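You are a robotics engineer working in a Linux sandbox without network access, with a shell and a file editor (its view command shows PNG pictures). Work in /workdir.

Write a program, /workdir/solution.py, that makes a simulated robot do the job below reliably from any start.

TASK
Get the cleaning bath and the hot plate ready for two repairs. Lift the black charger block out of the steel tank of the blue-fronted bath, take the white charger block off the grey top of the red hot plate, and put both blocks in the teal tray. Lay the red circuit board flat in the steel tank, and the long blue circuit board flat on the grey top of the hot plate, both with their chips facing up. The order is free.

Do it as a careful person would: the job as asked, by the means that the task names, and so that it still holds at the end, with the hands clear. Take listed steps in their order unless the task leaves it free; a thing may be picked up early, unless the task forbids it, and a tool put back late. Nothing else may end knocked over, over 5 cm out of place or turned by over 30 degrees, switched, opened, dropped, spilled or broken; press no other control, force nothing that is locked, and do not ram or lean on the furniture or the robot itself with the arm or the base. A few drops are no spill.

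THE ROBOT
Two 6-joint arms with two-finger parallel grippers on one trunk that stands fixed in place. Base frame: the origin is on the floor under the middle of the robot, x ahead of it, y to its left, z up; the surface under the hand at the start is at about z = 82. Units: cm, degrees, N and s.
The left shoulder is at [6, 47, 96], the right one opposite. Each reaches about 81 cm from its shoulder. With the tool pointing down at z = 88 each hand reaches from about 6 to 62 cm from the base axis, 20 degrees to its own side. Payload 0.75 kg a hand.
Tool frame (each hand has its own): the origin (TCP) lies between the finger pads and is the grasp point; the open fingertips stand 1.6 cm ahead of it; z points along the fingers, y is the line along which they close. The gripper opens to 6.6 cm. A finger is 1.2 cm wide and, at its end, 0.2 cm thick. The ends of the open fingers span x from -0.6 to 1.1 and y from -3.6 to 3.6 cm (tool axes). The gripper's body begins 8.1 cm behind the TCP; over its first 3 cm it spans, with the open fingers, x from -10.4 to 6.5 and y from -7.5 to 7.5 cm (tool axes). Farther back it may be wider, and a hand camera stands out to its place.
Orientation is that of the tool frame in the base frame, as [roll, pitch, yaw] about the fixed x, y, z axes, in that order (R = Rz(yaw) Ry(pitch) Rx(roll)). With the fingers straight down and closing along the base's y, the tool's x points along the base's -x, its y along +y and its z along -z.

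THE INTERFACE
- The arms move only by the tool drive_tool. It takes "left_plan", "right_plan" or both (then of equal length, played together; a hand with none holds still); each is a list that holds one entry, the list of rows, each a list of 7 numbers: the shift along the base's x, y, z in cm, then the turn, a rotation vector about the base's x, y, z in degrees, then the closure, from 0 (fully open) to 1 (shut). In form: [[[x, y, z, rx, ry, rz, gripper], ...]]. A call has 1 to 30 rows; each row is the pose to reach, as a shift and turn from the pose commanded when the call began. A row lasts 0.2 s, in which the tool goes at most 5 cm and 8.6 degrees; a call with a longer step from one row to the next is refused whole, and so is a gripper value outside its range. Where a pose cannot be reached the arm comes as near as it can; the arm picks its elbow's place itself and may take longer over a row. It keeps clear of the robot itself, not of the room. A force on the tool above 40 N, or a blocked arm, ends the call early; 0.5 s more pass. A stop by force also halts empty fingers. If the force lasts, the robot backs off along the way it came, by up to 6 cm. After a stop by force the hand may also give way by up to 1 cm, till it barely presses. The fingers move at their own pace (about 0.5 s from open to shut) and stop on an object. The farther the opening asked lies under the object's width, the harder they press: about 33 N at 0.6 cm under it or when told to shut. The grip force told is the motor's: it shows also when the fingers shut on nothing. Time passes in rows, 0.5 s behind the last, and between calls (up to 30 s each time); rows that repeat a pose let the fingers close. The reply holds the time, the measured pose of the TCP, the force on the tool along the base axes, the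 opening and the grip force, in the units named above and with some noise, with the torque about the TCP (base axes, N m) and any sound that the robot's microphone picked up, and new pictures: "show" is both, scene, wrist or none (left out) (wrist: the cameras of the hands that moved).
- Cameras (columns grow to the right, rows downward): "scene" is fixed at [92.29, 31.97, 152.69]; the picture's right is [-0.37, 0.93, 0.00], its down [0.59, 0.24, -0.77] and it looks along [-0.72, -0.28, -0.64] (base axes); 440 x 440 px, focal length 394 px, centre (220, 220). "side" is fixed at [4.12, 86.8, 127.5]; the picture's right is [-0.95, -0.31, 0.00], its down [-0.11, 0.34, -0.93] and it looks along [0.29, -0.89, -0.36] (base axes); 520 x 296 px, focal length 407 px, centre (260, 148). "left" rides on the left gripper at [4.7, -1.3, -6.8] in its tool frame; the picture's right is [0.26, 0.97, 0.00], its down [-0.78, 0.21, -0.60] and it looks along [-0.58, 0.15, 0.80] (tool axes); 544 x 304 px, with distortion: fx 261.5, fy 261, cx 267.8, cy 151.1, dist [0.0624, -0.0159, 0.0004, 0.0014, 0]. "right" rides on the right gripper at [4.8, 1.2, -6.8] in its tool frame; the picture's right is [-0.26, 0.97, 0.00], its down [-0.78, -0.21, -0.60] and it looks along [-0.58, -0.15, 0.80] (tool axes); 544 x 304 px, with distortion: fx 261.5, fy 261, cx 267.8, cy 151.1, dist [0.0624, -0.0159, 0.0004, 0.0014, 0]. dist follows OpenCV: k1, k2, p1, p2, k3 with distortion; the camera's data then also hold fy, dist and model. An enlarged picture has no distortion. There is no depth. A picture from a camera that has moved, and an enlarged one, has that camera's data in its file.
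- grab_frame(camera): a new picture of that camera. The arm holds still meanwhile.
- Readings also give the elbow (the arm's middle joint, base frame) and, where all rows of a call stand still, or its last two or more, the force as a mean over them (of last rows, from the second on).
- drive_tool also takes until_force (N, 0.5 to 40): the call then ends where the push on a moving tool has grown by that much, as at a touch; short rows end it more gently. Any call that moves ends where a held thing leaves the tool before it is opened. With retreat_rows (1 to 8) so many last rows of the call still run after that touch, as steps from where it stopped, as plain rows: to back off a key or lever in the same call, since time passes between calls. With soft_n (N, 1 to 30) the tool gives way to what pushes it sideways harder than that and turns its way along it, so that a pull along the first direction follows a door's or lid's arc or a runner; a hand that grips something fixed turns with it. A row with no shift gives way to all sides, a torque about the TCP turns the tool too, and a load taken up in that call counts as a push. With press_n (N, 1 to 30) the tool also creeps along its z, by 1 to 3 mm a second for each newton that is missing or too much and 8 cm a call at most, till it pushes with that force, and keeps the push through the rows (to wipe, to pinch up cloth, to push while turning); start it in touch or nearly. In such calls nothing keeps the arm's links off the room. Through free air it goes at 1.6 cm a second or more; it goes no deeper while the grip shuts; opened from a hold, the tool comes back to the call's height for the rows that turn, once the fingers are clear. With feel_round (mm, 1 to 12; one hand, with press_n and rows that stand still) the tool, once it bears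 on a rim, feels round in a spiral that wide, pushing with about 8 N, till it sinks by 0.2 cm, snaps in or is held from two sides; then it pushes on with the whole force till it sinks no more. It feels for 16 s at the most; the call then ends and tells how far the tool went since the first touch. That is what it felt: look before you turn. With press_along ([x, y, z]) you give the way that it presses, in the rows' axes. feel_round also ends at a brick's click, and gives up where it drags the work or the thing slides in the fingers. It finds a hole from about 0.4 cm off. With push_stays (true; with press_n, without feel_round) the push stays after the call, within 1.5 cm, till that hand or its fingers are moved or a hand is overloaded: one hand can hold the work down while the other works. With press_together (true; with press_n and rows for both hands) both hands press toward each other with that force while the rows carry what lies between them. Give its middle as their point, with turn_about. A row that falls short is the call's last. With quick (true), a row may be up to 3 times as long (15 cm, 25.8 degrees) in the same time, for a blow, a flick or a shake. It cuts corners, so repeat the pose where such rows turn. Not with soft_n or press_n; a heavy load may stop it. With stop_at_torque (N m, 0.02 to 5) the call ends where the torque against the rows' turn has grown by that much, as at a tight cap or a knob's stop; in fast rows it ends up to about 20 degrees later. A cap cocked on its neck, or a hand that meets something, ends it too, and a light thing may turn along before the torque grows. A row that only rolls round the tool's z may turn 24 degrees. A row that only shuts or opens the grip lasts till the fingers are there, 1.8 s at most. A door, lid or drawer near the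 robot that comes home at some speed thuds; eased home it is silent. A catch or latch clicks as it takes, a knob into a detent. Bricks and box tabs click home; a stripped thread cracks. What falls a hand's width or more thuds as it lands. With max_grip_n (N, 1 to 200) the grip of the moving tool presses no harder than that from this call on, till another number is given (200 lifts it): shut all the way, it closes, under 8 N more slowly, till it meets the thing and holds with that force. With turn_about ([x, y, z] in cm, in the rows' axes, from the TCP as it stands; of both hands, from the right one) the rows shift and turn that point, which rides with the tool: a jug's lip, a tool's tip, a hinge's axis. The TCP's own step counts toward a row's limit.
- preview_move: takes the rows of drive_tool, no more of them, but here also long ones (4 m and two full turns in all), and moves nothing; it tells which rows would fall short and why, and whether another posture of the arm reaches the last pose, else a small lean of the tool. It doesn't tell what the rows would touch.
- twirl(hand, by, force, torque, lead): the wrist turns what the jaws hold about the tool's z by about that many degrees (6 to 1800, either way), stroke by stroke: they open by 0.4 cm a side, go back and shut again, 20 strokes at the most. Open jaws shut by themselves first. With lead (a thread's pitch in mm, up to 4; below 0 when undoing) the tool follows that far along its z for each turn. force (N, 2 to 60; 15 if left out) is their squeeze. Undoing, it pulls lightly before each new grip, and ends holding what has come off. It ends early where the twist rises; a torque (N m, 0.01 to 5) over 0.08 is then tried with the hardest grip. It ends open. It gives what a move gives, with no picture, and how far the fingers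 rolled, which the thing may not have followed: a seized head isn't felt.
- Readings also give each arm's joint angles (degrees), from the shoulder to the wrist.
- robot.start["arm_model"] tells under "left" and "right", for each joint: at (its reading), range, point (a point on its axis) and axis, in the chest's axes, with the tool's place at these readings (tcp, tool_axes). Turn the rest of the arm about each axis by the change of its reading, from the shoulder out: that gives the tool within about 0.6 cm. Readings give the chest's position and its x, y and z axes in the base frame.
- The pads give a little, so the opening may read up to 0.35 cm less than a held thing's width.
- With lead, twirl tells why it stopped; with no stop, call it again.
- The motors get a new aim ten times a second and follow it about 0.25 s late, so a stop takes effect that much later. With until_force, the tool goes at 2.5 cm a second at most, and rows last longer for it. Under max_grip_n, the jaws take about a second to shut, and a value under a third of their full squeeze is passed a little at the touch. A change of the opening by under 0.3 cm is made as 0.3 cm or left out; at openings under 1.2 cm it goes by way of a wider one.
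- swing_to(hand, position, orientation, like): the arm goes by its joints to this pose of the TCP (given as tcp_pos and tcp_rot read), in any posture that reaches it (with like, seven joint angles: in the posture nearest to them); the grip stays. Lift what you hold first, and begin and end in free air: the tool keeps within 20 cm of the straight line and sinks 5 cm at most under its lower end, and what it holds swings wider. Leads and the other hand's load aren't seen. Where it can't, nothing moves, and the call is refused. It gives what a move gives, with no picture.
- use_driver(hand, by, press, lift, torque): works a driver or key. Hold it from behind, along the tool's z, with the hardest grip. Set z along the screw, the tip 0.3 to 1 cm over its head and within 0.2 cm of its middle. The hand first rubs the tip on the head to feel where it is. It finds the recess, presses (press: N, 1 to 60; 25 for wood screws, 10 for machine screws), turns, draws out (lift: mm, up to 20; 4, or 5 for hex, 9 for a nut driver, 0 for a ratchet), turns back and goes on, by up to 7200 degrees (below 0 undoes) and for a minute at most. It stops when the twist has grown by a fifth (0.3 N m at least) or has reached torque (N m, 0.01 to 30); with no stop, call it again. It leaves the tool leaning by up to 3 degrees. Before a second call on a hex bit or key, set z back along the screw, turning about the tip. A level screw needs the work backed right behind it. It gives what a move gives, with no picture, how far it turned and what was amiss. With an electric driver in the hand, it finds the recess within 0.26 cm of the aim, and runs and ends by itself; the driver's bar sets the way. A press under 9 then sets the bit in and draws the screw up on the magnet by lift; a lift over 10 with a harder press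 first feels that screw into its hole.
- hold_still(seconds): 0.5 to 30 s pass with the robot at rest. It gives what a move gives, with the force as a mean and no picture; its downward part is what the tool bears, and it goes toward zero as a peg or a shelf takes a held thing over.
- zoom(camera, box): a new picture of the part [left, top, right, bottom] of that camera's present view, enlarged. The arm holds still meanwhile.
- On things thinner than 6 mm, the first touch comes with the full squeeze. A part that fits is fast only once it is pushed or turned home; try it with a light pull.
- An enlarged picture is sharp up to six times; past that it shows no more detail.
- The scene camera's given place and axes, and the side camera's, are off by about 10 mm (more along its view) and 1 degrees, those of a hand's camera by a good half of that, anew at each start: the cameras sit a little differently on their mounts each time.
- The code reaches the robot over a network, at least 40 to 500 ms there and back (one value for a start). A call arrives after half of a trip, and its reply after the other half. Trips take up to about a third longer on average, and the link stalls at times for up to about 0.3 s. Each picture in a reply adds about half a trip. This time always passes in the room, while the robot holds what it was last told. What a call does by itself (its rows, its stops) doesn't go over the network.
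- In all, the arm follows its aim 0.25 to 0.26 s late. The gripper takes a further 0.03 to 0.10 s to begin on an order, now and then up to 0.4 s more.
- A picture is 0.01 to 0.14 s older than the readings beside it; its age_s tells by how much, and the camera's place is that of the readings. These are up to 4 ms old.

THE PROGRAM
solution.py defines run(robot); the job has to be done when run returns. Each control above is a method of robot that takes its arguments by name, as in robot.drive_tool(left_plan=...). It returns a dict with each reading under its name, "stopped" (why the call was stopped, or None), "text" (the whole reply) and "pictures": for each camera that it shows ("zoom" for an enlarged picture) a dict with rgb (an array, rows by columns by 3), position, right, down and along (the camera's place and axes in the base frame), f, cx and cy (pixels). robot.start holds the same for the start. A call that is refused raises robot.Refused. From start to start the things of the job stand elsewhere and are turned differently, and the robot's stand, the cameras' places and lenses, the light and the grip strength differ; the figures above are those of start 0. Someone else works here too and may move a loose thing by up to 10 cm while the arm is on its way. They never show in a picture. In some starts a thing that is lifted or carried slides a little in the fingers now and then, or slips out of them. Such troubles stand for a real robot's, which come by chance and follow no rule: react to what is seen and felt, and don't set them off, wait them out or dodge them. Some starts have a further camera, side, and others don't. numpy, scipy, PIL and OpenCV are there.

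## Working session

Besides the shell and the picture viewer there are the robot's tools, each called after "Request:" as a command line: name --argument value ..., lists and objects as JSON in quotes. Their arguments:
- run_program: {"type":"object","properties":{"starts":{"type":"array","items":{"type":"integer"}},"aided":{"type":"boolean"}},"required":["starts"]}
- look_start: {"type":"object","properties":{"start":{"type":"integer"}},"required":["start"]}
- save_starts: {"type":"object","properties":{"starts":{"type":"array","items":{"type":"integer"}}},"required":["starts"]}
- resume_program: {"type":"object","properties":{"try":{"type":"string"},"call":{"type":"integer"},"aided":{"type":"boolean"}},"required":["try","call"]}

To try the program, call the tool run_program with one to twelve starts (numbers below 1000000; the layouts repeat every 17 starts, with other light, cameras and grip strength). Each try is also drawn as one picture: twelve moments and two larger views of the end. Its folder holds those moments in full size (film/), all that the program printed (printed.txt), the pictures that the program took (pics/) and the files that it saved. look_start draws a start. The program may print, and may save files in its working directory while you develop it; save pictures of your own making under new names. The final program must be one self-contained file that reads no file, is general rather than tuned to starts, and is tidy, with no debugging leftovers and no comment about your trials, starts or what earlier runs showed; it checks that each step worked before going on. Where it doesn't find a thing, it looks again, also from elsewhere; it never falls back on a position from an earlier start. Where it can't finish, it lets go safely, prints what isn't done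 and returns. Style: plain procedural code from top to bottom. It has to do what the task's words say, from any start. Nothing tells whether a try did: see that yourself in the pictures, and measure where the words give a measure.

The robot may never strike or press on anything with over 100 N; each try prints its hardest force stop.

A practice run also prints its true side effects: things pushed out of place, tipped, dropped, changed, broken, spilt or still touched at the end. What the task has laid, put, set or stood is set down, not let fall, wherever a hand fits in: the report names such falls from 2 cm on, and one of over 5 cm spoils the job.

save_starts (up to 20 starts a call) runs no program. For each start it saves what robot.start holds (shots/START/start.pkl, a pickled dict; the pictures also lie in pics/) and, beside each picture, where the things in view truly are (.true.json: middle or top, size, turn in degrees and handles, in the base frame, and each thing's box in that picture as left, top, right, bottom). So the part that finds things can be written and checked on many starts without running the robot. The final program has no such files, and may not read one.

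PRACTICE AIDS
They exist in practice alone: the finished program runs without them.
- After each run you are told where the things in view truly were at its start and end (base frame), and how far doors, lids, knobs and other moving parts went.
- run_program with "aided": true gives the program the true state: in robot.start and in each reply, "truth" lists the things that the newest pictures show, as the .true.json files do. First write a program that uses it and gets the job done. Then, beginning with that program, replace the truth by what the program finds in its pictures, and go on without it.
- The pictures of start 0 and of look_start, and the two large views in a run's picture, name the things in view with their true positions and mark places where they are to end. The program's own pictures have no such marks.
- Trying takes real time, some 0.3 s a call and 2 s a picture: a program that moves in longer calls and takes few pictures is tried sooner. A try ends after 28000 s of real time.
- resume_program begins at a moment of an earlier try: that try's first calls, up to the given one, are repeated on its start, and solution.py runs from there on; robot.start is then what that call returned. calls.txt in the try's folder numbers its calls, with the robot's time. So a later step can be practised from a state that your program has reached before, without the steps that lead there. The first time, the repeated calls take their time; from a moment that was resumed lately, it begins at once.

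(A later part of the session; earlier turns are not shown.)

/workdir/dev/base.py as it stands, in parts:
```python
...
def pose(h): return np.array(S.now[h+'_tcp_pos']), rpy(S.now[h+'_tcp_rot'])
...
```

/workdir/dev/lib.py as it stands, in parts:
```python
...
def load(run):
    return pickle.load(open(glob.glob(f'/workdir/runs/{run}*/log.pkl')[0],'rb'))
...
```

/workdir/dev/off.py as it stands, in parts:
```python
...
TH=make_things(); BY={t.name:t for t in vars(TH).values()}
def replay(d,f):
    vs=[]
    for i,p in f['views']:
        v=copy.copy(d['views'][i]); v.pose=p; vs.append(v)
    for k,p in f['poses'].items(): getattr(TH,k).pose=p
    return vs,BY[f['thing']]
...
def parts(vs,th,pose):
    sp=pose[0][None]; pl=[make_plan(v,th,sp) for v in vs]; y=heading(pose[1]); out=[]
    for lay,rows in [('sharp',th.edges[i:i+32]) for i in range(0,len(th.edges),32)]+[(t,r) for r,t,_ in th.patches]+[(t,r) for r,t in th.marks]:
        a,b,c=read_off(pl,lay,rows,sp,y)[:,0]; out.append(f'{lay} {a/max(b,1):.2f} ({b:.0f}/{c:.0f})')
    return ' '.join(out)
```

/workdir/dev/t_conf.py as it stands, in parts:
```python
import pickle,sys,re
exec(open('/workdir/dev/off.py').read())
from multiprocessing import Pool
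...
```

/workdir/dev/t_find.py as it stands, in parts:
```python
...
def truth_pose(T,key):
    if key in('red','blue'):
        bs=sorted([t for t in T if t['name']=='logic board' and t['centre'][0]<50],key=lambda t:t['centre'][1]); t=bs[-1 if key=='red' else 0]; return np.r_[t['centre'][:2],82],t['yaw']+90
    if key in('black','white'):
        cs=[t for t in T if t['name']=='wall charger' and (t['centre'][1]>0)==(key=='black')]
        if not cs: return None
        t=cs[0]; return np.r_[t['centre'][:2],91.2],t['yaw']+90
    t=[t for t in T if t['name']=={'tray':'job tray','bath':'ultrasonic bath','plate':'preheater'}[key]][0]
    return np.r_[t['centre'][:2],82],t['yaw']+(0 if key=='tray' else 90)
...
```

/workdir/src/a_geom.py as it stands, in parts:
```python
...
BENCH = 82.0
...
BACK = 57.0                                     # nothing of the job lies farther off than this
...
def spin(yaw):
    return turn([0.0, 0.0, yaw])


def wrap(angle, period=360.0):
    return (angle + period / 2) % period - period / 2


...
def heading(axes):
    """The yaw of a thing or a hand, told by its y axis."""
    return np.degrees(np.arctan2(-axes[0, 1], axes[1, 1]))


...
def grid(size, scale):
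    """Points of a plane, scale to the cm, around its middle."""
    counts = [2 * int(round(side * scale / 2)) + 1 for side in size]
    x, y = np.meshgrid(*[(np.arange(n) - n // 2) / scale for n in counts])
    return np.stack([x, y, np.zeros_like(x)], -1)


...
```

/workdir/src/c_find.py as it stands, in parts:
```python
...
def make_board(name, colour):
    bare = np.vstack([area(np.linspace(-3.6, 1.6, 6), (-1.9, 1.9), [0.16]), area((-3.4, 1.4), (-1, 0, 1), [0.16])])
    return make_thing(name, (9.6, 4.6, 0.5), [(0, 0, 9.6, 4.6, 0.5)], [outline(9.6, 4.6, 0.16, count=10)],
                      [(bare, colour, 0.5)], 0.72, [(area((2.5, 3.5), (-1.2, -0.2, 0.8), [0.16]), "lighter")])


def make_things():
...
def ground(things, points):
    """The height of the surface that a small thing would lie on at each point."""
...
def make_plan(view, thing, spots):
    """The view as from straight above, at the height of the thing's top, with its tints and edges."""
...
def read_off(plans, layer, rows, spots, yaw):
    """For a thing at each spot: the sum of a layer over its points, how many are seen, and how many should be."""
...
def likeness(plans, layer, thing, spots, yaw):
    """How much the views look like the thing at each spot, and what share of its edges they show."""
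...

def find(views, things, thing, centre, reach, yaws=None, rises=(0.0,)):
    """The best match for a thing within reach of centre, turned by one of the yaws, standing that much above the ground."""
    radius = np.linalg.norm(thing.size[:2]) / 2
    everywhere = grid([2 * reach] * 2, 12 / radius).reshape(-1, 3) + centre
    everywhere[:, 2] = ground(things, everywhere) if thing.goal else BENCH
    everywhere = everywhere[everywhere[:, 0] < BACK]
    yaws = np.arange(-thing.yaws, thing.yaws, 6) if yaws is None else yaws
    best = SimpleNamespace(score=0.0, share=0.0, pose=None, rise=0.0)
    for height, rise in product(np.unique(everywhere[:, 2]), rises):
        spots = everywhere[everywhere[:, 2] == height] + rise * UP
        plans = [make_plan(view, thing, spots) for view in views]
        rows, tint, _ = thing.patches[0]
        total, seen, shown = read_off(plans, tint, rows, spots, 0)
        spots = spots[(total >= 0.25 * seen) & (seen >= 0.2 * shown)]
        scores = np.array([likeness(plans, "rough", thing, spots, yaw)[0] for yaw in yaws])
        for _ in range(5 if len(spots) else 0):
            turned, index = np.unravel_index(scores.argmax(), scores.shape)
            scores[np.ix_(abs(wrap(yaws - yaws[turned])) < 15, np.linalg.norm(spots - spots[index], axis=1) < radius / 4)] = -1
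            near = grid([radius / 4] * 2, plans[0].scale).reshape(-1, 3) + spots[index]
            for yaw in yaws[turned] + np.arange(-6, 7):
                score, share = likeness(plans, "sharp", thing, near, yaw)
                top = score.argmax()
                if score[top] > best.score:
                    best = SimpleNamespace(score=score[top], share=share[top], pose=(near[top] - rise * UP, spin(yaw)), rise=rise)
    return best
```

```bash
cd /workdir && cat > dev/t_all.py <<'E'
# usage: t_all.py GLOB key step [patch.py]  -> true / false score statistics for single views
import pickle,sys,re
exec(open('/workdir/dev/off.py').read())
if len(sys.argv)>4: exec(open(sys.argv[4]).read()); TH=make_things(); BY={t.name:t for t in vars(TH).values()}
from multiprocessing import Pool
key=sys.argv[2]; step=int(sys.argv[3])
def truths(T):
    if key in('red','blue'): return [t for t in T if t['name']=='logic board' and t['centre'][0]<53 and (t['centre'][1]>-3)==(key=='red')]
    if key=='tray': return [t for t in T if t['name']=='job tray']
    return [t for t in T if t['name']=='wall charger']
def one(fn):
    d=pickle.load(open(fn,'rb')); out=[]; seen=set()
    last=d['finds'][-1]['poses']
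    for f in d['finds']:
        if f['reach']!=14 or len(f['views'])!=1 or f['poses']['plate'] is None: continue
        i=f['views'][0][0]
        if i in seen or i%step: continue
        seen.add(i); vs,_=replay(d,f); v=vs[0]; v.rgb=v.rgb.astype('f4'); v.clear=v.clear.astype('f4'); th=getattr(TH,key)
        r=find(vs,TH,th,f['centre'],14)
        if r.pose is None: continue
        ok=any(np.linalg.norm(r.pose[0][:2]-t['centre'][:2])<3.3 and abs(wrap(heading(r.pose[1])-t['yaw']-(0 if key=='tray' else 90),180))<12 for t in truths(v.truth))
        out.append((fn.split('/')[-2],i,ok,f['thing']==th.name,r.score,r.share,r.pose[0],heading(r.pose[1]),parts(vs,th,r.pose)))
    return out
with Pool(2) as p: R=sum(p.map(one,sorted(glob.glob(sys.argv[1]))),[])
sh=0.6 if key=='tray' else 0.75
T=sorted([r for r in R if r[2] and r[5]>sh],key=lambda r:r[4]); F=sorted([r for r in R if not r[2] and r[5]>sh],key=lambda r:-r[4])
print(len(T),'true; percentiles',np.percentile([r[4] for r in T],[0,5,10,25,50,90]),len(F),'false',np.percentile([r[4] for r in F] or [0],[100,97,90,50]))
for r in T[:5]+F[:6]: print(r[0],r[1],r[2],r[3],f'{r[4]:.2f}/{r[5]:.2f}',r[6],f'{r[7]:.0f}',re.sub(r' \(.*?\)','',r[8]))
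E
cat > /tmp/p1.py <<'E'
_mp=make_plan
def edge_field(rgb, blur):
    level = cv2.GaussianBlur(np.log(rgb.clip(0) + 20), (0, 0), blur)
    level = 1.5 * level - 1.1 * level.mean(2, keepdims=True)
    down, across = np.gradient(level * blur, axis=(0, 1))
    power, cosine, sine = (cv2.GaussianBlur(part.mean(2), (0, 0), 0.6 * blur) for part in
                           (down ** 2 + across ** 2, down ** 2 - across ** 2, -2 * down * across))
    return (cosine + 1j * sine) / (cv2.dilate(power, np.ones([int(4 * blur) | 1] * 2)) + 0.012 ** 2)
E
time (for k in red blue; do python3 dev/t_all.py '/workdir/runs/0[01][09]_start*/views.pkl' $k 1;  python3 dev/t_all.py '/workdir/runs/0[01][09]_start*/views.pkl' $k 1 /tmp/p1.py; done)
```

```text
55 true; percentiles [0.68 0.7  0.72 0.78 0.87 1.02] 15 false [0.45 0.43 0.42 0.31]
010_start14 34 True True 0.68/1.00 [42.62 32.91 91.2 ] -1 sharp 0.39 sharp 0.87 red 1.00 lighter 0.98
009_start3 35 True True 0.69/1.00 [37.74 33.38 91.2 ] 3 sharp 0.43 sharp 0.59 red 0.94 lighter 1.00
009_start3 34 True True 0.70/1.00 [37.6  33.38 91.2 ] 4 sharp 0.47 sharp 0.61 red 0.94 lighter 1.00
009_start3 33 True True 0.71/1.00 [37.89 33.38 91.2 ] 2 sharp 0.46 sharp 0.69 red 0.94 lighter 1.00
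010_start14 35 True True 0.72/1.00 [41.58 33.21 91.2 ] -0 sharp 0.57 sharp 0.68 red 1.00 lighter 0.48
009_start4 44 False False 0.45/1.00 [ 38.53 -25.78  82.  ] 142 sharp 0.31 sharp 0.16 red 0.50 lighter 0.83
009_start15 61 False False 0.42/1.00 [ 45.63 -27.32  82.  ] 95 sharp 0.29 sharp 0.23 red 0.94 lighter 0.72
009_start5 53 False False 0.41/0.97 [ 33.05 -31.45  91.2 ] -89 sharp 0.16 sharp 0.91 red 0.33 lighter 0.89
010_start2 51 False False 0.41/1.00 [ 38.92 -21.04  82.  ] 152 sharp 0.25 sharp 0.27 red 0.50 lighter 0.77
009_start0 42 False False 0.34/1.00 [ 46.26 -35.47  82.  ] 178 sharp 0.27 sharp 0.92 red 0.33 lighter 0.39
010_start12 35 False False 0.33/0.97 [28.7   0.61 82.  ] 5 sharp 0.34 sharp 0.22 red 0.50 lighter 0.07
55 true; percentiles [0.75 0.78 0.8  0.87 0.94 1.  ] 15 false [0.48 0.48 0.43 0.32]
009_start3 36 True True 0.75/1.00 [37.74 33.38 91.2 ] 3 sharp 0.50 sharp 0.77 red 0.94 lighter 1.00
009_start3 34 True True 0.76/1.00 [37.   33.38 91.2 ] 4 sharp 0.53 sharp 0.68 red 1.00 lighter 1.00
009_start3 33 True True 0.77/1.00 [37.74 33.38 91.2 ] 2 sharp 0.54 sharp 0.73 red 0.94 lighter 1.00
010_start14 35 True True 0.78/1.00 [41.58 33.36 91.2 ] -0 sharp 0.57 sharp 0.47 red 1.00 lighter 0.61
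009_start3 35 True True 0.79/1.00 [37.6  33.38 91.2 ] 3 sharp 0.55 sharp 0.65 red 0.94 lighter 1.00
009_start5 70 False False 0.48/1.00 [ 39.85 -17.61  82.  ] -89 sharp 0.33 sharp 0.78 red 0.56 lighter 0.33
009_start15 63 False False 0.48/1.00 [ 35.62 -40.58  82.  ] -2 sharp 0.25 sharp 0.93 red 0.56 lighter 0.45
009_start5 53 False False 0.36/0.95 [ 34.53 -34.85  91.2 ] -0 sharp 0.16 sharp 0.51 red 0.56 lighter 0.64
010_start2 51 False False 0.36/1.00 [ 38.32 -21.49  82.  ] 143 sharp 0.21 sharp 0.09 red 0.67 lighter 0.85
010_start14 41 False False 0.34/1.00 [ 49.99 -39.8   82.  ] -1 sharp 0.42 sharp -0.02 red 0.33 lighter 0.80
009_start0 42 False False 0.34/1.00 [ 45.08 -35.47  82.  ] -1 sharp 0.41 sharp 0.00 red 0.33 lighter 0.79
67 true; percentiles [0.62 0.66 0.7  0.83 0.88 0.96] 110 false [0.7  0.65 0.53 0.43]
009_start10 36 True False 0.62/0.85 [ 34.18 -15.58  82.  ] 180 sharp 0.38 sharp 0.96 blue 0.56 lighter 0.67
010_start7 45 True True 0.65/1.00 [ 44.68 -31.04  91.2 ] -124 sharp 0.36 sharp 0.81 blue 0.94 lighter 0.99
010_start11 52 True True 0.65/1.00 [ 39.67 -29.    91.2 ] 23 sharp 0.35 sharp 0.58 blue 1.00 lighter 1.00
010_start11 24 True False 0.66/1.00 [28.22 -8.12 82.  ] 54 sharp 0.44 sharp 0.55 blue 0.83 lighter 1.00
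010_start11 51 True True 0.67/1.00 [ 39.82 -28.85  91.2 ] 22 sharp 0.45 sharp 0.55 blue 0.94 lighter 1.00
009_start4 56 False True 0.70/1.00 [ 35.03 -17.54  82.  ] 42 sharp 0.64 sharp 0.60 blue 0.56 lighter 0.34
009_start4 45 False True 0.69/1.00 [ 47.7  -14.98  82.  ] 76 sharp 0.78 sharp 0.84 blue 0.39 lighter 0.32
009_start4 46 False True 0.67/1.00 [49.03 -5.08 82.  ] -172 sharp 0.70 sharp 0.22 blue 0.56 lighter 0.33
009_start4 52 False True 0.66/1.00 [ 53.76 -26.52  82.  ] 57 sharp 0.66 sharp 0.71 blue 0.44 lighter 0.29
009_start4 50 False True 0.64/1.00 [ 41.19 -16.76  82.  ] 150 sharp 0.43 sharp 0.85 blue 0.56 lighter 0.62
009_start4 58 False True 0.63/1.00 [48.04 -4.83 82.  ] 131 sharp 0.54 sharp 0.65 blue 0.50 lighter 0.33
67 true; percentiles [0.54 0.66 0.69 0.79 0.81 0.89] 97 false [0.69 0.67 0.6  0.41]
009_start10 36 True False 0.54/0.85 [ 34.18 -15.58  82.  ] 180 sharp 0.27 sharp 0.95 blue 0.56 lighter 0.67
010_start7 45 True True 0.63/1.00 [ 44.68 -31.04  91.2 ] -124 sharp 0.34 sharp 0.82 blue 0.94 lighter 0.99
010_start11 51 True True 0.65/1.00 [ 39.97 -28.85  91.2 ] 21 sharp 0.39 sharp 0.68 blue 0.94 lighter 1.00
010_start11 52 True True 0.65/1.00 [ 39.52 -29.    91.2 ] 20 sharp 0.32 sharp 0.81 blue 0.94 lighter 1.00
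009_start15 52 True True 0.67/1.00 [ 37.37 -33.43  91.2 ] -160 sharp 0.41 sharp 0.73 blue 0.94 lighter 1.00
009_start4 56 False True 0.69/1.00 [ 35.03 -17.54  82.  ] 41 sharp 0.65 sharp 0.51 blue 0.56 lighter 0.34
009_start4 46 False True 0.67/1.00 [49.03 -5.23 82.  ] -172 sharp 0.72 sharp 0.51 blue 0.44 lighter 0.33
009_start4 44 False True 0.67/1.00 [ 39.12 -10.7   82.  ] 141 sharp 0.44 sharp 0.80 blue 0.50 lighter 0.78
009_start4 50 False True 0.67/1.00 [ 41.19 -16.76  82.  ] 150 sharp 0.48 sharp 0.80 blue 0.56 lighter 0.62
009_start4 49 False True 0.66/1.00 [ 35.57 -23.26  82.  ] 40 sharp 0.51 sharp 0.64 blue 0.50 lighter 0.63
009_start4 52 False True 0.66/1.00 [ 53.76 -26.52  82.  ] 57 sharp 0.66 sharp 0.70 blue 0.44 lighter 0.29
real	2m42.515s
user	4m15.104s
sys	0m15.486s
```

```bash
cd /workdir && python3 - <<'E'
p='src/c_find.py'; s=open(p).read()
a=s.index("def find(views")
s=s[:a]+'''def find(views, things, thing, centre, reach, yaws=None):
    """The best match for a thing within reach of centre, turned by one of the yaws.

    A small thing may seem to stand a little above or below the ground, as the camera's height is not known exactly.
    """
    radius = np.linalg.norm(thing.size[:2]) / 2
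    everywhere = grid([2 * reach] * 2, 12 / radius).reshape(-1, 3) + centre
    everywhere[:, 2] = ground(things, everywhere) if thing.goal else BENCH
    everywhere = everywhere[everywhere[:, 0] < BACK]
    yaws = np.arange(-thing.yaws, thing.yaws, 6) if yaws is None else yaws
    rises = np.arange(-0.8, 1.3, 0.4) if thing.goal else np.zeros(1)
    best = SimpleNamespace(score=0.0, share=0.0, pose=None, rise=0.0)
    for height in np.unique(everywhere[:, 2]):
        spots = everywhere[everywhere[:, 2] == height]
        plans = [make_plan(view, thing, spots) for view in views]
        rows, tint, _ = thing.patches[0]
        total, seen, shown = read_off(plans, tint, rows, spots, 0)
        spots = spots[(total >= 0.25 * seen) & (seen >= 0.2 * shown)]
        scores = np.array([likeness(plans, "rough", thing, spots, yaw)[0] for yaw in yaws])
        for _ in range(5 if len(spots) else 0):
            turned, index = np.unravel_index(scores.argmax(), scores.shape)
            scores[np.ix_(abs(wrap(yaws - yaws[turned])) < 15, np.linalg.norm(spots - spots[index], axis=1) < radius / 4)] = -1
            sight = plans[0].camera - spots[index]
            near = (grid([radius / 4] * 2, plans[0].scale)[..., None, :] + spots[index] + np.outer(rises, sight / sight[2])).reshape(-1, 3)
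            for yaw in yaws[turned] + np.arange(-6, 7):
                score, share = likeness(plans, "sharp", thing, near, yaw)
                top = (score - 0.02 * abs(near[:, 2] - height)).argmax()
                if score[top] > best.score:
                    best = SimpleNamespace(score=score[top], share=share[top], rise=near[top, 2] - height,
                                           pose=(np.r_[near[top, :2], height], spin(yaw)))
    return best
'''
s=s.replace("[(bare, colour, 0.5)], 0.72","[(bare, colour, 0.75)], 0.68")
open(p,'w').write(s)
E
sed -i 's/parts(vs,th,r.pose)))/parts(vs,th,raised(r.pose,r.rise))+f" rise {r.rise:.1f}"))/; s/        if i in seen or i%step: continue/        if i in seen or i%step or ("009_start4" in fn and i>43) or ("009_start5" in fn and i>49): continue/' dev/t_all.py
time (for k in red blue; do python3 dev/t_all.py '/workdir/runs/0[01][09]_start*/views.pkl' $k 1; done; for k in white black; do python3 dev/t_all.py '/workdir/runs/0[01][09]_start*/views.pkl' $k 2; done)
```

```text
55 true; percentiles [0.9  0.91 0.92 0.93 0.96 1.04] 11 false [0.48 0.42 0.28 0.22]
009_start3 36 True True 0.90/1.00 [36.83 33.29 91.2 ] 3 sharp 0.60 sharp 0.91 red 1.00 lighter 1.00 rise 1.2
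009_start3 34 True True 0.90/1.00 [36.94 33.02 91.2 ] 4 sharp 0.65 sharp 0.82 red 1.00 lighter 1.00 rise 1.2
009_start4 32 True True 0.90/1.00 [36.32 29.2  91.2 ] -175 sharp 0.70 sharp 0.77 red 1.00 lighter 1.00 rise 1.2
010_start13 36 True True 0.91/1.00 [36.04 32.08 91.2 ] -174 sharp 0.66 sharp 0.85 red 1.00 lighter 1.00 rise 0.8
010_start2 40 True True 0.91/1.00 [37.39 33.28 91.2 ] -178 sharp 0.66 sharp 0.85 red 1.00 lighter 1.00 rise 0.8
009_start15 61 False False 0.48/0.97 [ 46.85 -27.71  82.  ] 7 sharp 0.41 sharp -0.15 red 0.78 lighter 0.91 rise -0.8
010_start12 35 False False 0.28/0.85 [27.16 -0.19 82.  ] -66 sharp 0.17 sharp -0.09 red 0.67 lighter 0.83 rise -0.8
009_start0 42 False False 0.23/1.00 [ 46.26 -35.47  82.  ] 178 sharp 0.27 sharp 0.92 red 0.33 lighter 0.39 rise 0.0
009_start0 49 False False 0.22/0.93 [ 45.3  -35.69  82.  ] -1 sharp 0.32 sharp 0.11 red 0.33 lighter 0.80 rise -0.4
010_start14 41 False False 0.22/1.00 [ 49.28 -39.87  82.  ] -0 sharp 0.39 sharp -0.01 red 0.33 lighter 0.58 rise -0.4
010_start8 36 False False 0.22/1.00 [ 43.42 -41.79  82.  ] -3 sharp 0.34 sharp 0.03 red 0.33 lighter 0.79 rise 0.4
66 true; percentiles [0.47 0.87 0.88 0.92 0.97 1.02] 88 false [0.53 0.51 0.49 0.41]
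009_start10 36 True False 0.47/0.85 [ 34.18 -15.58  82.  ] 180 sharp 0.38 sharp 0.96 blue 0.56 lighter 0.67 rise 0.0
009_start2 29 True False 0.50/0.78 [28.23 -5.29 82.  ] 65 sharp 0.23 sharp 0.67 blue 0.87 lighter 0.86 rise 1.2
009_start15 53 True True 0.86/1.00 [ 36.89 -33.21  91.2 ] -159 sharp 0.60 sharp 0.87 blue 1.00 lighter 1.00 rise 0.8
009_start15 63 True True 0.87/1.00 [ 36.89 -33.54  91.2 ] -159 sharp 0.59 sharp 0.86 blue 1.00 lighter 1.00 rise 0.8
010_start7 45 True True 0.87/0.95 [ 44.47 -30.35  91.2 ] -121 sharp 0.60 sharp 0.82 blue 1.00 lighter 1.00 rise 1.2
010_start5 56 False False 0.53/1.00 [55.92  0.3  82.  ] -5 sharp 0.47 sharp 0.02 blue 0.94 lighter 0.60 rise -0.8
010_start11 46 False False 0.52/0.85 [52.74 -8.31 82.  ] -179 sharp 0.54 sharp 0.15 blue 0.94 lighter 0.30 rise 1.2
009_start0 33 False False 0.52/1.00 [55.67  4.43 82.  ] -8 sharp 0.43 sharp 0.02 blue 0.89 lighter 0.73 rise -0.8
010_start1 29 False False 0.51/0.93 [56.37  6.85 82.  ] -85 sharp 0.22 sharp 0.58 blue 0.67 lighter 0.81 rise -0.8
010_start12 36 False False 0.51/1.00 [54.24  0.36 82.  ] -7 sharp 0.50 sharp -0.02 blue 0.89 lighter 0.59 rise 0.0
010_start4 28 False False 0.51/1.00 [55.15 -4.71 82.  ] -2 sharp 0.47 sharp -0.01 blue 1.00 lighter 0.50 rise -0.8
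61 true; percentiles [0.66 0.72 0.74 0.76 0.81 0.88] 37 false [0.52 0.51 0.48 0.39]
009_start4 34 True True 0.66/1.00 [ 44.81 -32.88  91.2 ] -54 sharp 0.53 sharp 0.38 sharp 0.39 pale 1.00 plain 1.00 darker 0.87 rise -0.4
010_start6 40 True False 0.71/1.00 [40.51  1.54 82.4 ] 110 sharp 0.58 sharp 0.56 sharp 0.38 pale 1.00 plain 1.00 darker 0.86 rise -0.4
010_start6 42 True False 0.71/1.00 [40.69  1.59 82.4 ] 106 sharp 0.67 sharp 0.71 sharp 0.21 pale 1.00 plain 1.00 darker 0.61 rise -0.4
010_start8 56 True True 0.72/1.00 [ 40.12 -28.61  91.2 ] 13 sharp 0.74 sharp 0.55 sharp -0.15 pale 1.00 plain 1.00 darker 0.88 rise 0.0
010_start8 52 True True 0.74/1.00 [ 40.18 -28.66  91.2 ] 12 sharp 0.72 sharp 0.54 sharp -0.02 pale 1.00 plain 1.00 darker 0.91 rise 0.0
009_start0 24 False False 0.52/1.00 [54.4  -5.34 82.  ] 12 sharp 0.22 sharp 0.51 sharp 0.22 pale 0.83 plain 0.67 darker 1.00 rise 1.2
010_start6 48 False False 0.52/1.00 [ 42.27 -28.54  91.2 ] 178 sharp 0.30 sharp 0.37 sharp 0.35 pale 0.83 plain 0.67 darker 1.00 rise -0.8
009_start0 34 False False 0.49/1.00 [31.2   3.32 82.  ] 89 sharp 0.13 sharp 0.47 sharp 0.46 pale 1.00 plain 0.58 darker 1.00 rise -0.4
010_start5 50 False False 0.48/1.00 [54.08 33.06 82.  ] 95 sharp 0.19 sharp 0.42 sharp 0.38 pale 1.00 plain 1.00 darker 1.00 rise -0.8
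010_start11 52 False False 0.48/1.00 [ 42.74 -27.55  91.2 ] -160 sharp 0.18 sharp 0.29 sharp 0.47 pale 0.83 plain 0.50 darker 1.00 rise -0.4
009_start15 56 False False 0.46/0.96 [ 55.53 -18.91  82.  ] -1 sharp 0.46 sharp 0.21 sharp -0.07 pale 1.00 plain 0.83 darker 0.61 rise 1.2
57 true; percentiles [0.49 0.69 0.7  0.76 0.8  0.85] 57 false [0.7  0.55 0.48 0.4 ]
010_start13 30 True False 0.49/0.84 [38.36  9.15 82.4 ] -43 sharp 0.41 sharp 0.13 sharp 0.29 dark 1.00 plain 0.67 lighter 1.00 rise -0.8
009_start5 28 True True 0.56/0.86 [34.2  28.38 91.2 ] 2 sharp 0.30 sharp 0.65 sharp 0.68 dark 1.00 plain 0.90 lighter 1.00 rise 0.8
010_start2 28 True True 0.69/0.83 [36.08 27.46 91.2 ] -0 sharp 0.39 sharp 0.86 sharp 0.64 dark 1.00 plain 1.00 lighter 1.00 rise 1.2
010_start5 30 True True 0.69/0.79 [38.67 39.81 91.2 ] -0 sharp 0.60 sharp 0.31 sharp 0.06 dark 1.00 plain 1.00 lighter 1.00 rise 0.8
010_start9 60 True False 0.70/1.00 [45.89  9.82 82.4 ] -38 sharp 0.61 sharp 0.57 sharp 0.62 dark 1.00 plain 1.00 lighter 0.52 rise -0.8
009_start3 30 False False 0.70/0.84 [36.53 12.49 82.4 ] 1 sharp 0.55 sharp 0.67 sharp 0.46 dark 0.83 plain 0.83 lighter 0.88 rise 0.8
009_start5 42 False False 0.60/0.92 [37.16  9.26 82.4 ] 86 sharp 0.26 sharp 0.81 sharp 0.57 dark 1.00 plain 0.83 lighter 0.87 rise 1.2
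010_start9 54 False False 0.53/0.84 [36.84 28.85 91.2 ] 93 sharp 0.50 sharp 0.39 sharp 0.76 dark 1.00 plain 1.00 lighter 0.25 rise 0.0
009_start1 32 False False 0.53/1.00 [54.83 33.81 82.  ] 94 sharp 0.26 sharp 0.42 sharp 0.71 dark 1.00 plain 1.00 lighter 0.74 rise 0.0
010_start5 68 False False 0.49/1.00 [43.4  -2.03 82.4 ] 178 sharp 0.36 sharp 0.28 sharp 0.79 dark 0.75 plain 0.83 lighter 0.36 rise 0.4
010_start11 32 False False 0.49/0.84 [50.2  17.97 82.  ] -0 sharp 0.18 sharp 0.88 sharp -0.00 dark 1.00 plain 0.83 lighter 1.00 rise 0.4
real	3m47.493s
user	6m40.375s
sys	0m43.721s
```

```bash
cd /workdir && wc -l src/*.py dev/*.py && cat src/a_geom.py src/b_arm.py
```

```text
  136 src/a_geom.py
  193 src/b_arm.py
  205 src/c_find.py
   52 src/d_board.py
  400 src/e_plan.py
   31 dev/base.py
   60 dev/dbg.py
   18 dev/e1.py
   31 dev/e2.py
   23 dev/e3.py
   34 dev/e4.py
   44 dev/e5.py
   40 dev/e6.py
   60 dev/fingerfit.py
   71 dev/lib.py
   25 dev/off.py
    9 dev/stops.py
   28 dev/t_all.py
   23 dev/t_conf.py
   31 dev/t_find.py
 1514 total
"""Clear the cleaning bath and the hot plate, and lay a circuit board in each.

All lengths are in cm and all angles in degrees, in the robot's base frame.  A pose is a pair (place, axes).
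The pose of a hand is that of the point between its two fingertip edges.
"""
from itertools import product
from types import SimpleNamespace

import cv2
import numpy as np
from scipy.ndimage import map_coordinates, maximum_filter1d
from scipy.optimize import least_squares
from scipy.spatial.transform import Rotation

BENCH = 82.0
UP = np.array([0.0, 0.0, 1.0])
TIP = np.array([0.3, 0.0, 1.6])                 # the middle of the fingertip edges in the tool frame
OPEN = 6.6
FINGERS_DOWN = np.diag([-1.0, 1.0, -1.0])

WORK_AREA = (27.0, 46.0)                        # in x: between the bench's front edge and the tools behind
BACK = 57.0                                     # nothing of the job lies farther off than this
BOARD_RINGS = np.array([[-4.43, -1.86, 0.16], [4.43, -1.86, 0.16], [4.43, 1.86, 0.16], [-4.43, 1.86, 0.16]])


class Trouble(Exception):
    """A step did not work."""


# ---------------------------------------------------------------- geometry

def turn(vector):
    return Rotation.from_rotvec(vector, degrees=True).as_matrix()


def turn_vector(matrix):
    return Rotation.from_matrix(matrix).as_rotvec(degrees=True)


def spin(yaw):
    return turn([0.0, 0.0, yaw])


def wrap(angle, period=360.0):
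    return (angle + period / 2) % period - period / 2


def unit(vector):
    return vector / np.linalg.norm(vector, axis=-1, keepdims=True)


def heading(axes):
    """The yaw of a thing or a hand, told by its y axis."""
    return np.degrees(np.arctan2(-axes[0, 1], axes[1, 1]))


def hand_axes(yaw, lean=0.0):
    """Fingers down with the camera looking along yaw; a lean swings the fingertips that way."""
    return spin(yaw) @ turn([0.0, -lean, 0.0]) @ FINGERS_DOWN


def inverse(pose):
    return -pose[0] @ pose[1], pose[1].T


def placed(pose, points):
    return pose[0] + np.asarray(points, float) @ pose[1].T


def local(pose, points):
    return (np.asarray(points, float) - pose[0]) @ pose[1]


def joined(outer, inner):
    return placed(outer, inner[0]), outer[1] @ inner[1]


def relative(outer, pose):
    return local(outer, pose[0]), outer[1].T @ pose[1]


def nudged(pose, change):
    """The pose shifted by change[:3] and turned about its own place by change[3:]."""
    return pose[0] + change[:3], turn(change[3:]) @ pose[1]


def difference(pose, other):
    return np.r_[pose[0] - other[0], turn_vector(pose[1] @ other[1].T)]


def raised(pose, height):
    return pose[0] + height * UP, pose[1]


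# ---------------------------------------------------------------- cameras

def make_view(picture):
    axes = np.array([picture["right"], picture["down"], picture["along"]], float).T
    return SimpleNamespace(
        rgb=np.asarray(picture["rgb"], np.float32),
        pose=(np.array(picture["position"], float), Rotation.from_matrix(axes).as_matrix()),
        focal=np.array([picture["f"], picture.get("fy", picture["f"])], float),
        centre=np.array([picture["cx"], picture["cy"]], float) - 0.5,
        dist=np.array(picture.get("dist", np.zeros(5)), float),
        clear=np.ones(picture["rgb"].shape[:2], np.float32))


def project(view, points, pose=None):
    """The pixels of points; those behind the camera land far outside the picture."""
    seen = local(pose or view.pose, points)
    x, y = (np.clip(seen[..., i] / np.maximum(seen[..., 2], 0.01), -1.7, 1.7) for i in (0, 1))
    k1, k2, p1, p2 = view.dist[:4]
    r2 = np.minimum(x * x + y * y, 2.5)
    radial = 1 + k1 * r2 + k2 * r2 * r2
    bent = np.stack([x * radial + 2 * p1 * x * y + p2 * (r2 + 2 * x * x),
                     y * radial + p1 * (r2 + 2 * y * y) + 2 * p2 * x * y], -1)
    return np.where(seen[..., 2:] > 0.5, bent * view.focal + view.centre, -999.0)


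def sample(image, pixels, order=1):
    return map_coordinates(image, [pixels[..., 1], pixels[..., 0]], order=order)


def grid(size, scale):
    """Points of a plane, scale to the cm, around its middle."""
    counts = [2 * int(round(side * scale / 2)) + 1 for side in size]
    x, y = np.meshgrid(*[(np.arange(n) - n // 2) / scale for n in counts])
    return np.stack([x, y, np.zeros_like(x)], -1)


def top_view(view, points):
    """The colours that the camera sees at a grid of points, and where it sees them at all."""
    pixels = project(view, points).astype(np.float32)
    return (cv2.remap(view.rgb, pixels, None, cv2.INTER_CUBIC, borderMode=cv2.BORDER_REPLICATE),
            cv2.remap(view.clear, pixels, None, cv2.INTER_LINEAR) > 0.99)



# ---------------------------------------------------------------- the arms

def make_hand(robot, name):
    model = robot.start["arm_model"][name]
    points = np.array(model["point"])
    hand = SimpleNamespace(
        robot=robot, name=name, side=1 if name == "left" else -1, reply=robot.start, opening=OPEN,
        shoulder=points[1] + robot.start["chest position"],
        links=[np.linalg.norm(a - b) for a, b in ((points[3], points[1]), (points[5], points[3]))],
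        length=np.linalg.norm(points[5] - model["tcp"]) + TIP[2],
        flaws=np.zeros(13), load=None, grip=None)
    hand.aim = hand.wish = read_pose(hand)
    hand.mount = hand.given_mount = relative(hand.aim, make_view(robot.start["pictures"][name]).pose)
    return hand


def read_pose(hand):
    axes = Rotation.from_euler("xyz", hand.reply[hand.name + "_tcp_rot"], degrees=True).as_matrix()
    return hand.reply[hand.name + "_tcp_pos"] + axes @ TIP, axes


def gap(hand):
    return hand.reply[hand.name + "_finger_gap"]


def bearing(hand, point):
    return np.degrees(np.arctan2(point[1] - hand.shoulder[1], point[0] - hand.shoulder[0]))


def arm_shape(hand, pose):
    """Elbow and wrist for a pose of the hand."""
    wrist = pose[0] - hand.length * pose[1][:, 2]
    out = wrist - hand.shoulder
    span, (upper, fore) = np.linalg.norm(out), hand.links
    rise = np.arcsin(out[2] / span) + np.arccos(np.clip((span ** 2 + upper ** 2 - fore ** 2) / (2 * span * upper), -1, 1))
    return hand.shoulder + upper * (np.cos(rise) * unit(out * [1, 1, 0]) + np.sin(rise) * UP), wrist


def wrist_roll(hand, pose):
    return wrap(heading(pose[1]) - bearing(hand, arm_shape(hand, pose)[1]))


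def spare_reach(hand, pose):
    """How far the arm is from its limits at a pose, in cm or their like; below 0 it cannot get there."""
    elbow, wrist = arm_shape(hand, pose)
    span, bend = np.linalg.norm(wrist - hand.shoulder), np.degrees(np.arccos(unit(wrist - elbow) @ pose[1][:, 2]))
    return min(sum(hand.links) - 1.5 - span, span - 22, (bend - 20) / 3, (120 - bend) / 3,
               (160 - abs(wrist_roll(hand, pose))) / 5)


def flaw_effects(hand, pose):
    """How each flaw (six joint offsets, the tool's shift and turn, the stand's height) moves the hand."""
    elbow, wrist = arm_shape(hand, pose)
    across, forearm, tool = spin(bearing(hand, wrist))[:, 1], unit(wrist - elbow), pose[1][:, 2]
    axes = np.array([UP, across, across, forearm, unit(np.cross(forearm, tool)), tool])
    points = np.array([hand.shoulder, hand.shoulder, elbow, wrist, wrist, wrist])
    effects = np.zeros((6, 13))
    effects[:3, :6], effects[3:, :6] = np.radians(np.cross(axes, pose[0] - points)).T, axes.T
    effects[:3, 6:9], effects[3:, 9:12], effects[2, 12] = pose[1], pose[1], 1.0
    return effects


def corrected(hand, pose):
    """The true pose of a hand that reads this one."""
    return nudged(pose, flaw_effects(hand, pose) @ hand.flaws)


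def uncorrected(hand, pose):
    guess = nudged(pose, -flaw_effects(hand, pose) @ hand.flaws)
    return nudged(pose, -flaw_effects(hand, guess) @ hand.flaws)


def hand_pose(hand):
    return corrected(hand, read_pose(hand))


def drive(hand, poses, openings=None):
    """Command the poses, one a row, in the frame of the readings."""
    steps = list(zip(poses, openings or [hand.opening] * len(poses)))
    for first in range(0, len(steps), 30):
        part, tcp = steps[first:first + 30], placed(hand.aim, -TIP)
        rows = [np.r_[placed(pose, -TIP) - tcp, turn_vector(pose[1] @ hand.aim[1].T), 1 - opening / OPEN].tolist()
                for pose, opening in part]
        hand.reply = hand.robot.drive_tool(**{hand.name + "_plan": [rows]})
        hand.aim, hand.opening = part[-1]
        if hand.reply["stopped"]:
            hand.aim, hand.wish = read_pose(hand), hand_pose(hand)
            raise Trouble(f"the {hand.name} hand was stopped: {hand.reply['stopped']}")


def way(hand, start, end, step):
    """Poses along a straight line; the hand turns the way round that its wrist allows."""
    yaws = [wrist_roll(hand, pose) + bearing(hand, arm_shape(hand, pose)[1]) for pose in (start, end)]
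    twist = yaws[1] - yaws[0]
    rest = turn_vector(spin(-twist) @ end[1] @ start[1].T)
    count = int(max(np.linalg.norm(end[0] - start[0]) / step, (abs(twist) + np.linalg.norm(rest)) / min(2.5 * step, 8.4))) + 1
    return [(start[0] + part * (end[0] - start[0]), spin(part * twist) @ turn(part * rest) @ start[1])
            for part in np.arange(1, count + 1) / count]


def move(hand, waypoints, step=4.2):
    poses = [hand.aim]
    for pose in waypoints:
        poses += way(hand, poses[-1], uncorrected(hand, pose), step)
    hand.wish = waypoints[-1]
    drive(hand, poses[1:] + poses[-1:])


def steer(hand, pose, step=0.5):
    """Go on to a pose nearby, making up for how far the soft joints have left the hand off the last one."""
    poses = way(hand, hand.aim, nudged(hand.aim, difference(pose, hand_pose(hand))), step)
    hand.wish = pose
    drive(hand, poses + poses[-1:])


def set_opening(hand, opening):
    if abs(opening - gap(hand)) > 0.2 or opening != hand.opening:
        drive(hand, [hand.aim] * 4, [opening] * 4)


# ---------------------------------------------------------------- the hand cameras

def finger_edges():
    """Points along the three straight edges that outline each open fingertip, and the edges' directions."""
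    edges = []
    for side in (-1, 1):
        near, far = (np.array([x, side * (OPEN / 2 - 0.012), 0.0]) for x in (0.49, -0.49))
        back = near + [0.0, side * 0.22, 0.0]
        own = [(far + [-0.877, side * 0.245, -2.5], far), (far, near), (back, back + [0.52, side * 1.08, -2.5])]
        edges += own if side < 0 else [edge[::-1] for edge in own]
    parts = np.linspace(0.08, 0.92, 12)
    return (np.array([start + part * (end - start) for start, end in edges for part in parts]),
            np.array([end - start for start, end in edges for _ in parts]))


def find_mount(hand, views):
    """Find how the camera sits on the hand from the outline of the open fingers; tells what share of it fits."""
    view, (points, runs) = views[0], finger_edges()
    bright = cv2.GaussianBlur(np.max([each.rgb.max(2) for each in views], axis=0), (0, 0), 0.8)
    along = project(view, points + 0.01 * runs, hand.given_mount) - project(view, points, hand.given_mount)
    normals = unit(np.c_[-along[:, 1], along[:, 0]])
    steps = np.arange(-2.0, 2.01, 0.1)
    shifts = np.stack(np.meshgrid(steps, steps, steps[::3]), -1).reshape(-1, 1, 3)
    pixels = project(view, points - shifts, hand.given_mount)
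    outside, inside = (sample(bright, pixels + side * 2.5 * normals) + 20 for side in (1, -1))
    contrast = np.minimum(np.log(outside / inside), 0.6).mean(1)
    change = np.r_[shifts[contrast.argmax(), 0], 0.0, 0.0, 0.0]
    for width in (4, 3, 2):
        offsets = np.arange(-width, width + 0.01, 0.1)
        pixels = project(view, points, nudged(hand.given_mount, change))
        slope = np.gradient(sample(bright, pixels[:, None] + offsets[:, None] * normals[:, None], 3), axis=1)
        found, sharp = pixels + offsets[slope.argmax(1), None] * normals, slope.max(1) > 0.4

        def misses(change):
            off = project(view, points, nudged(hand.given_mount, change)) - found
            return np.r_[(off * normals).sum(1)[sharp], 0.8 * change[3:]]

        fit = least_squares(misses, change, loss="cauchy", f_scale=0.4)
        change = fit.x
    hand.mount = nudged(hand.given_mount, change)
    return np.sum(abs(fit.fun[:-3]) < 0.7) / len(points)


def free_of_fingers(hand, view):
    """1 where the fingers and their load leave the picture free."""
    clear = np.ones(view.rgb.shape[:2], np.uint8)
    rows, columns = clear.shape
    shapes = [project(view, local(hand.grip, hand.load.points * 1.15), hand.mount)] if hand.load else []
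    for side in (-1, 1):
        corners = [[x, side * (gap(hand) / 2 - 0.1 + y), -height] for height, xs, ys in
                   ((-0.1, (-0.6, 0.6), (0.0, 0.45)), (5.0, (-2.4, 1.7), (0.3, 2.7))) for x in xs for y in ys]
        seen = local(hand.mount, corners)
        pixels = seen[:, :2] / seen[:, 2:] * view.focal + view.centre
        shapes += [np.vstack([pixels, project(view, corners[:4], hand.mount)]),
                   np.vstack([pixels[4:], [[columns * (side > 0), rows], [pixels[4, 0], 1.2 * rows]]])]
    for shape in shapes:
        cv2.fillConvexPoly(clear, cv2.convexHull(shape[shape[:, 0] != -999].astype(np.int32)), 0)
    return clear.astype(np.float32)


def look(hand):
    view = make_view(hand.robot.grab_frame(camera=hand.name)["pictures"][hand.name])
    view.reading = joined(view.pose, inverse(hand.given_mount))
    return put_right(hand, view)


def put_right(hand, view):
    """Give a view the camera's true place, as far as it is known by now."""
    view.pose = joined(corrected(hand, view.reading), hand.mount)
    view.clear = free_of_fingers(hand, view)
    return view
```

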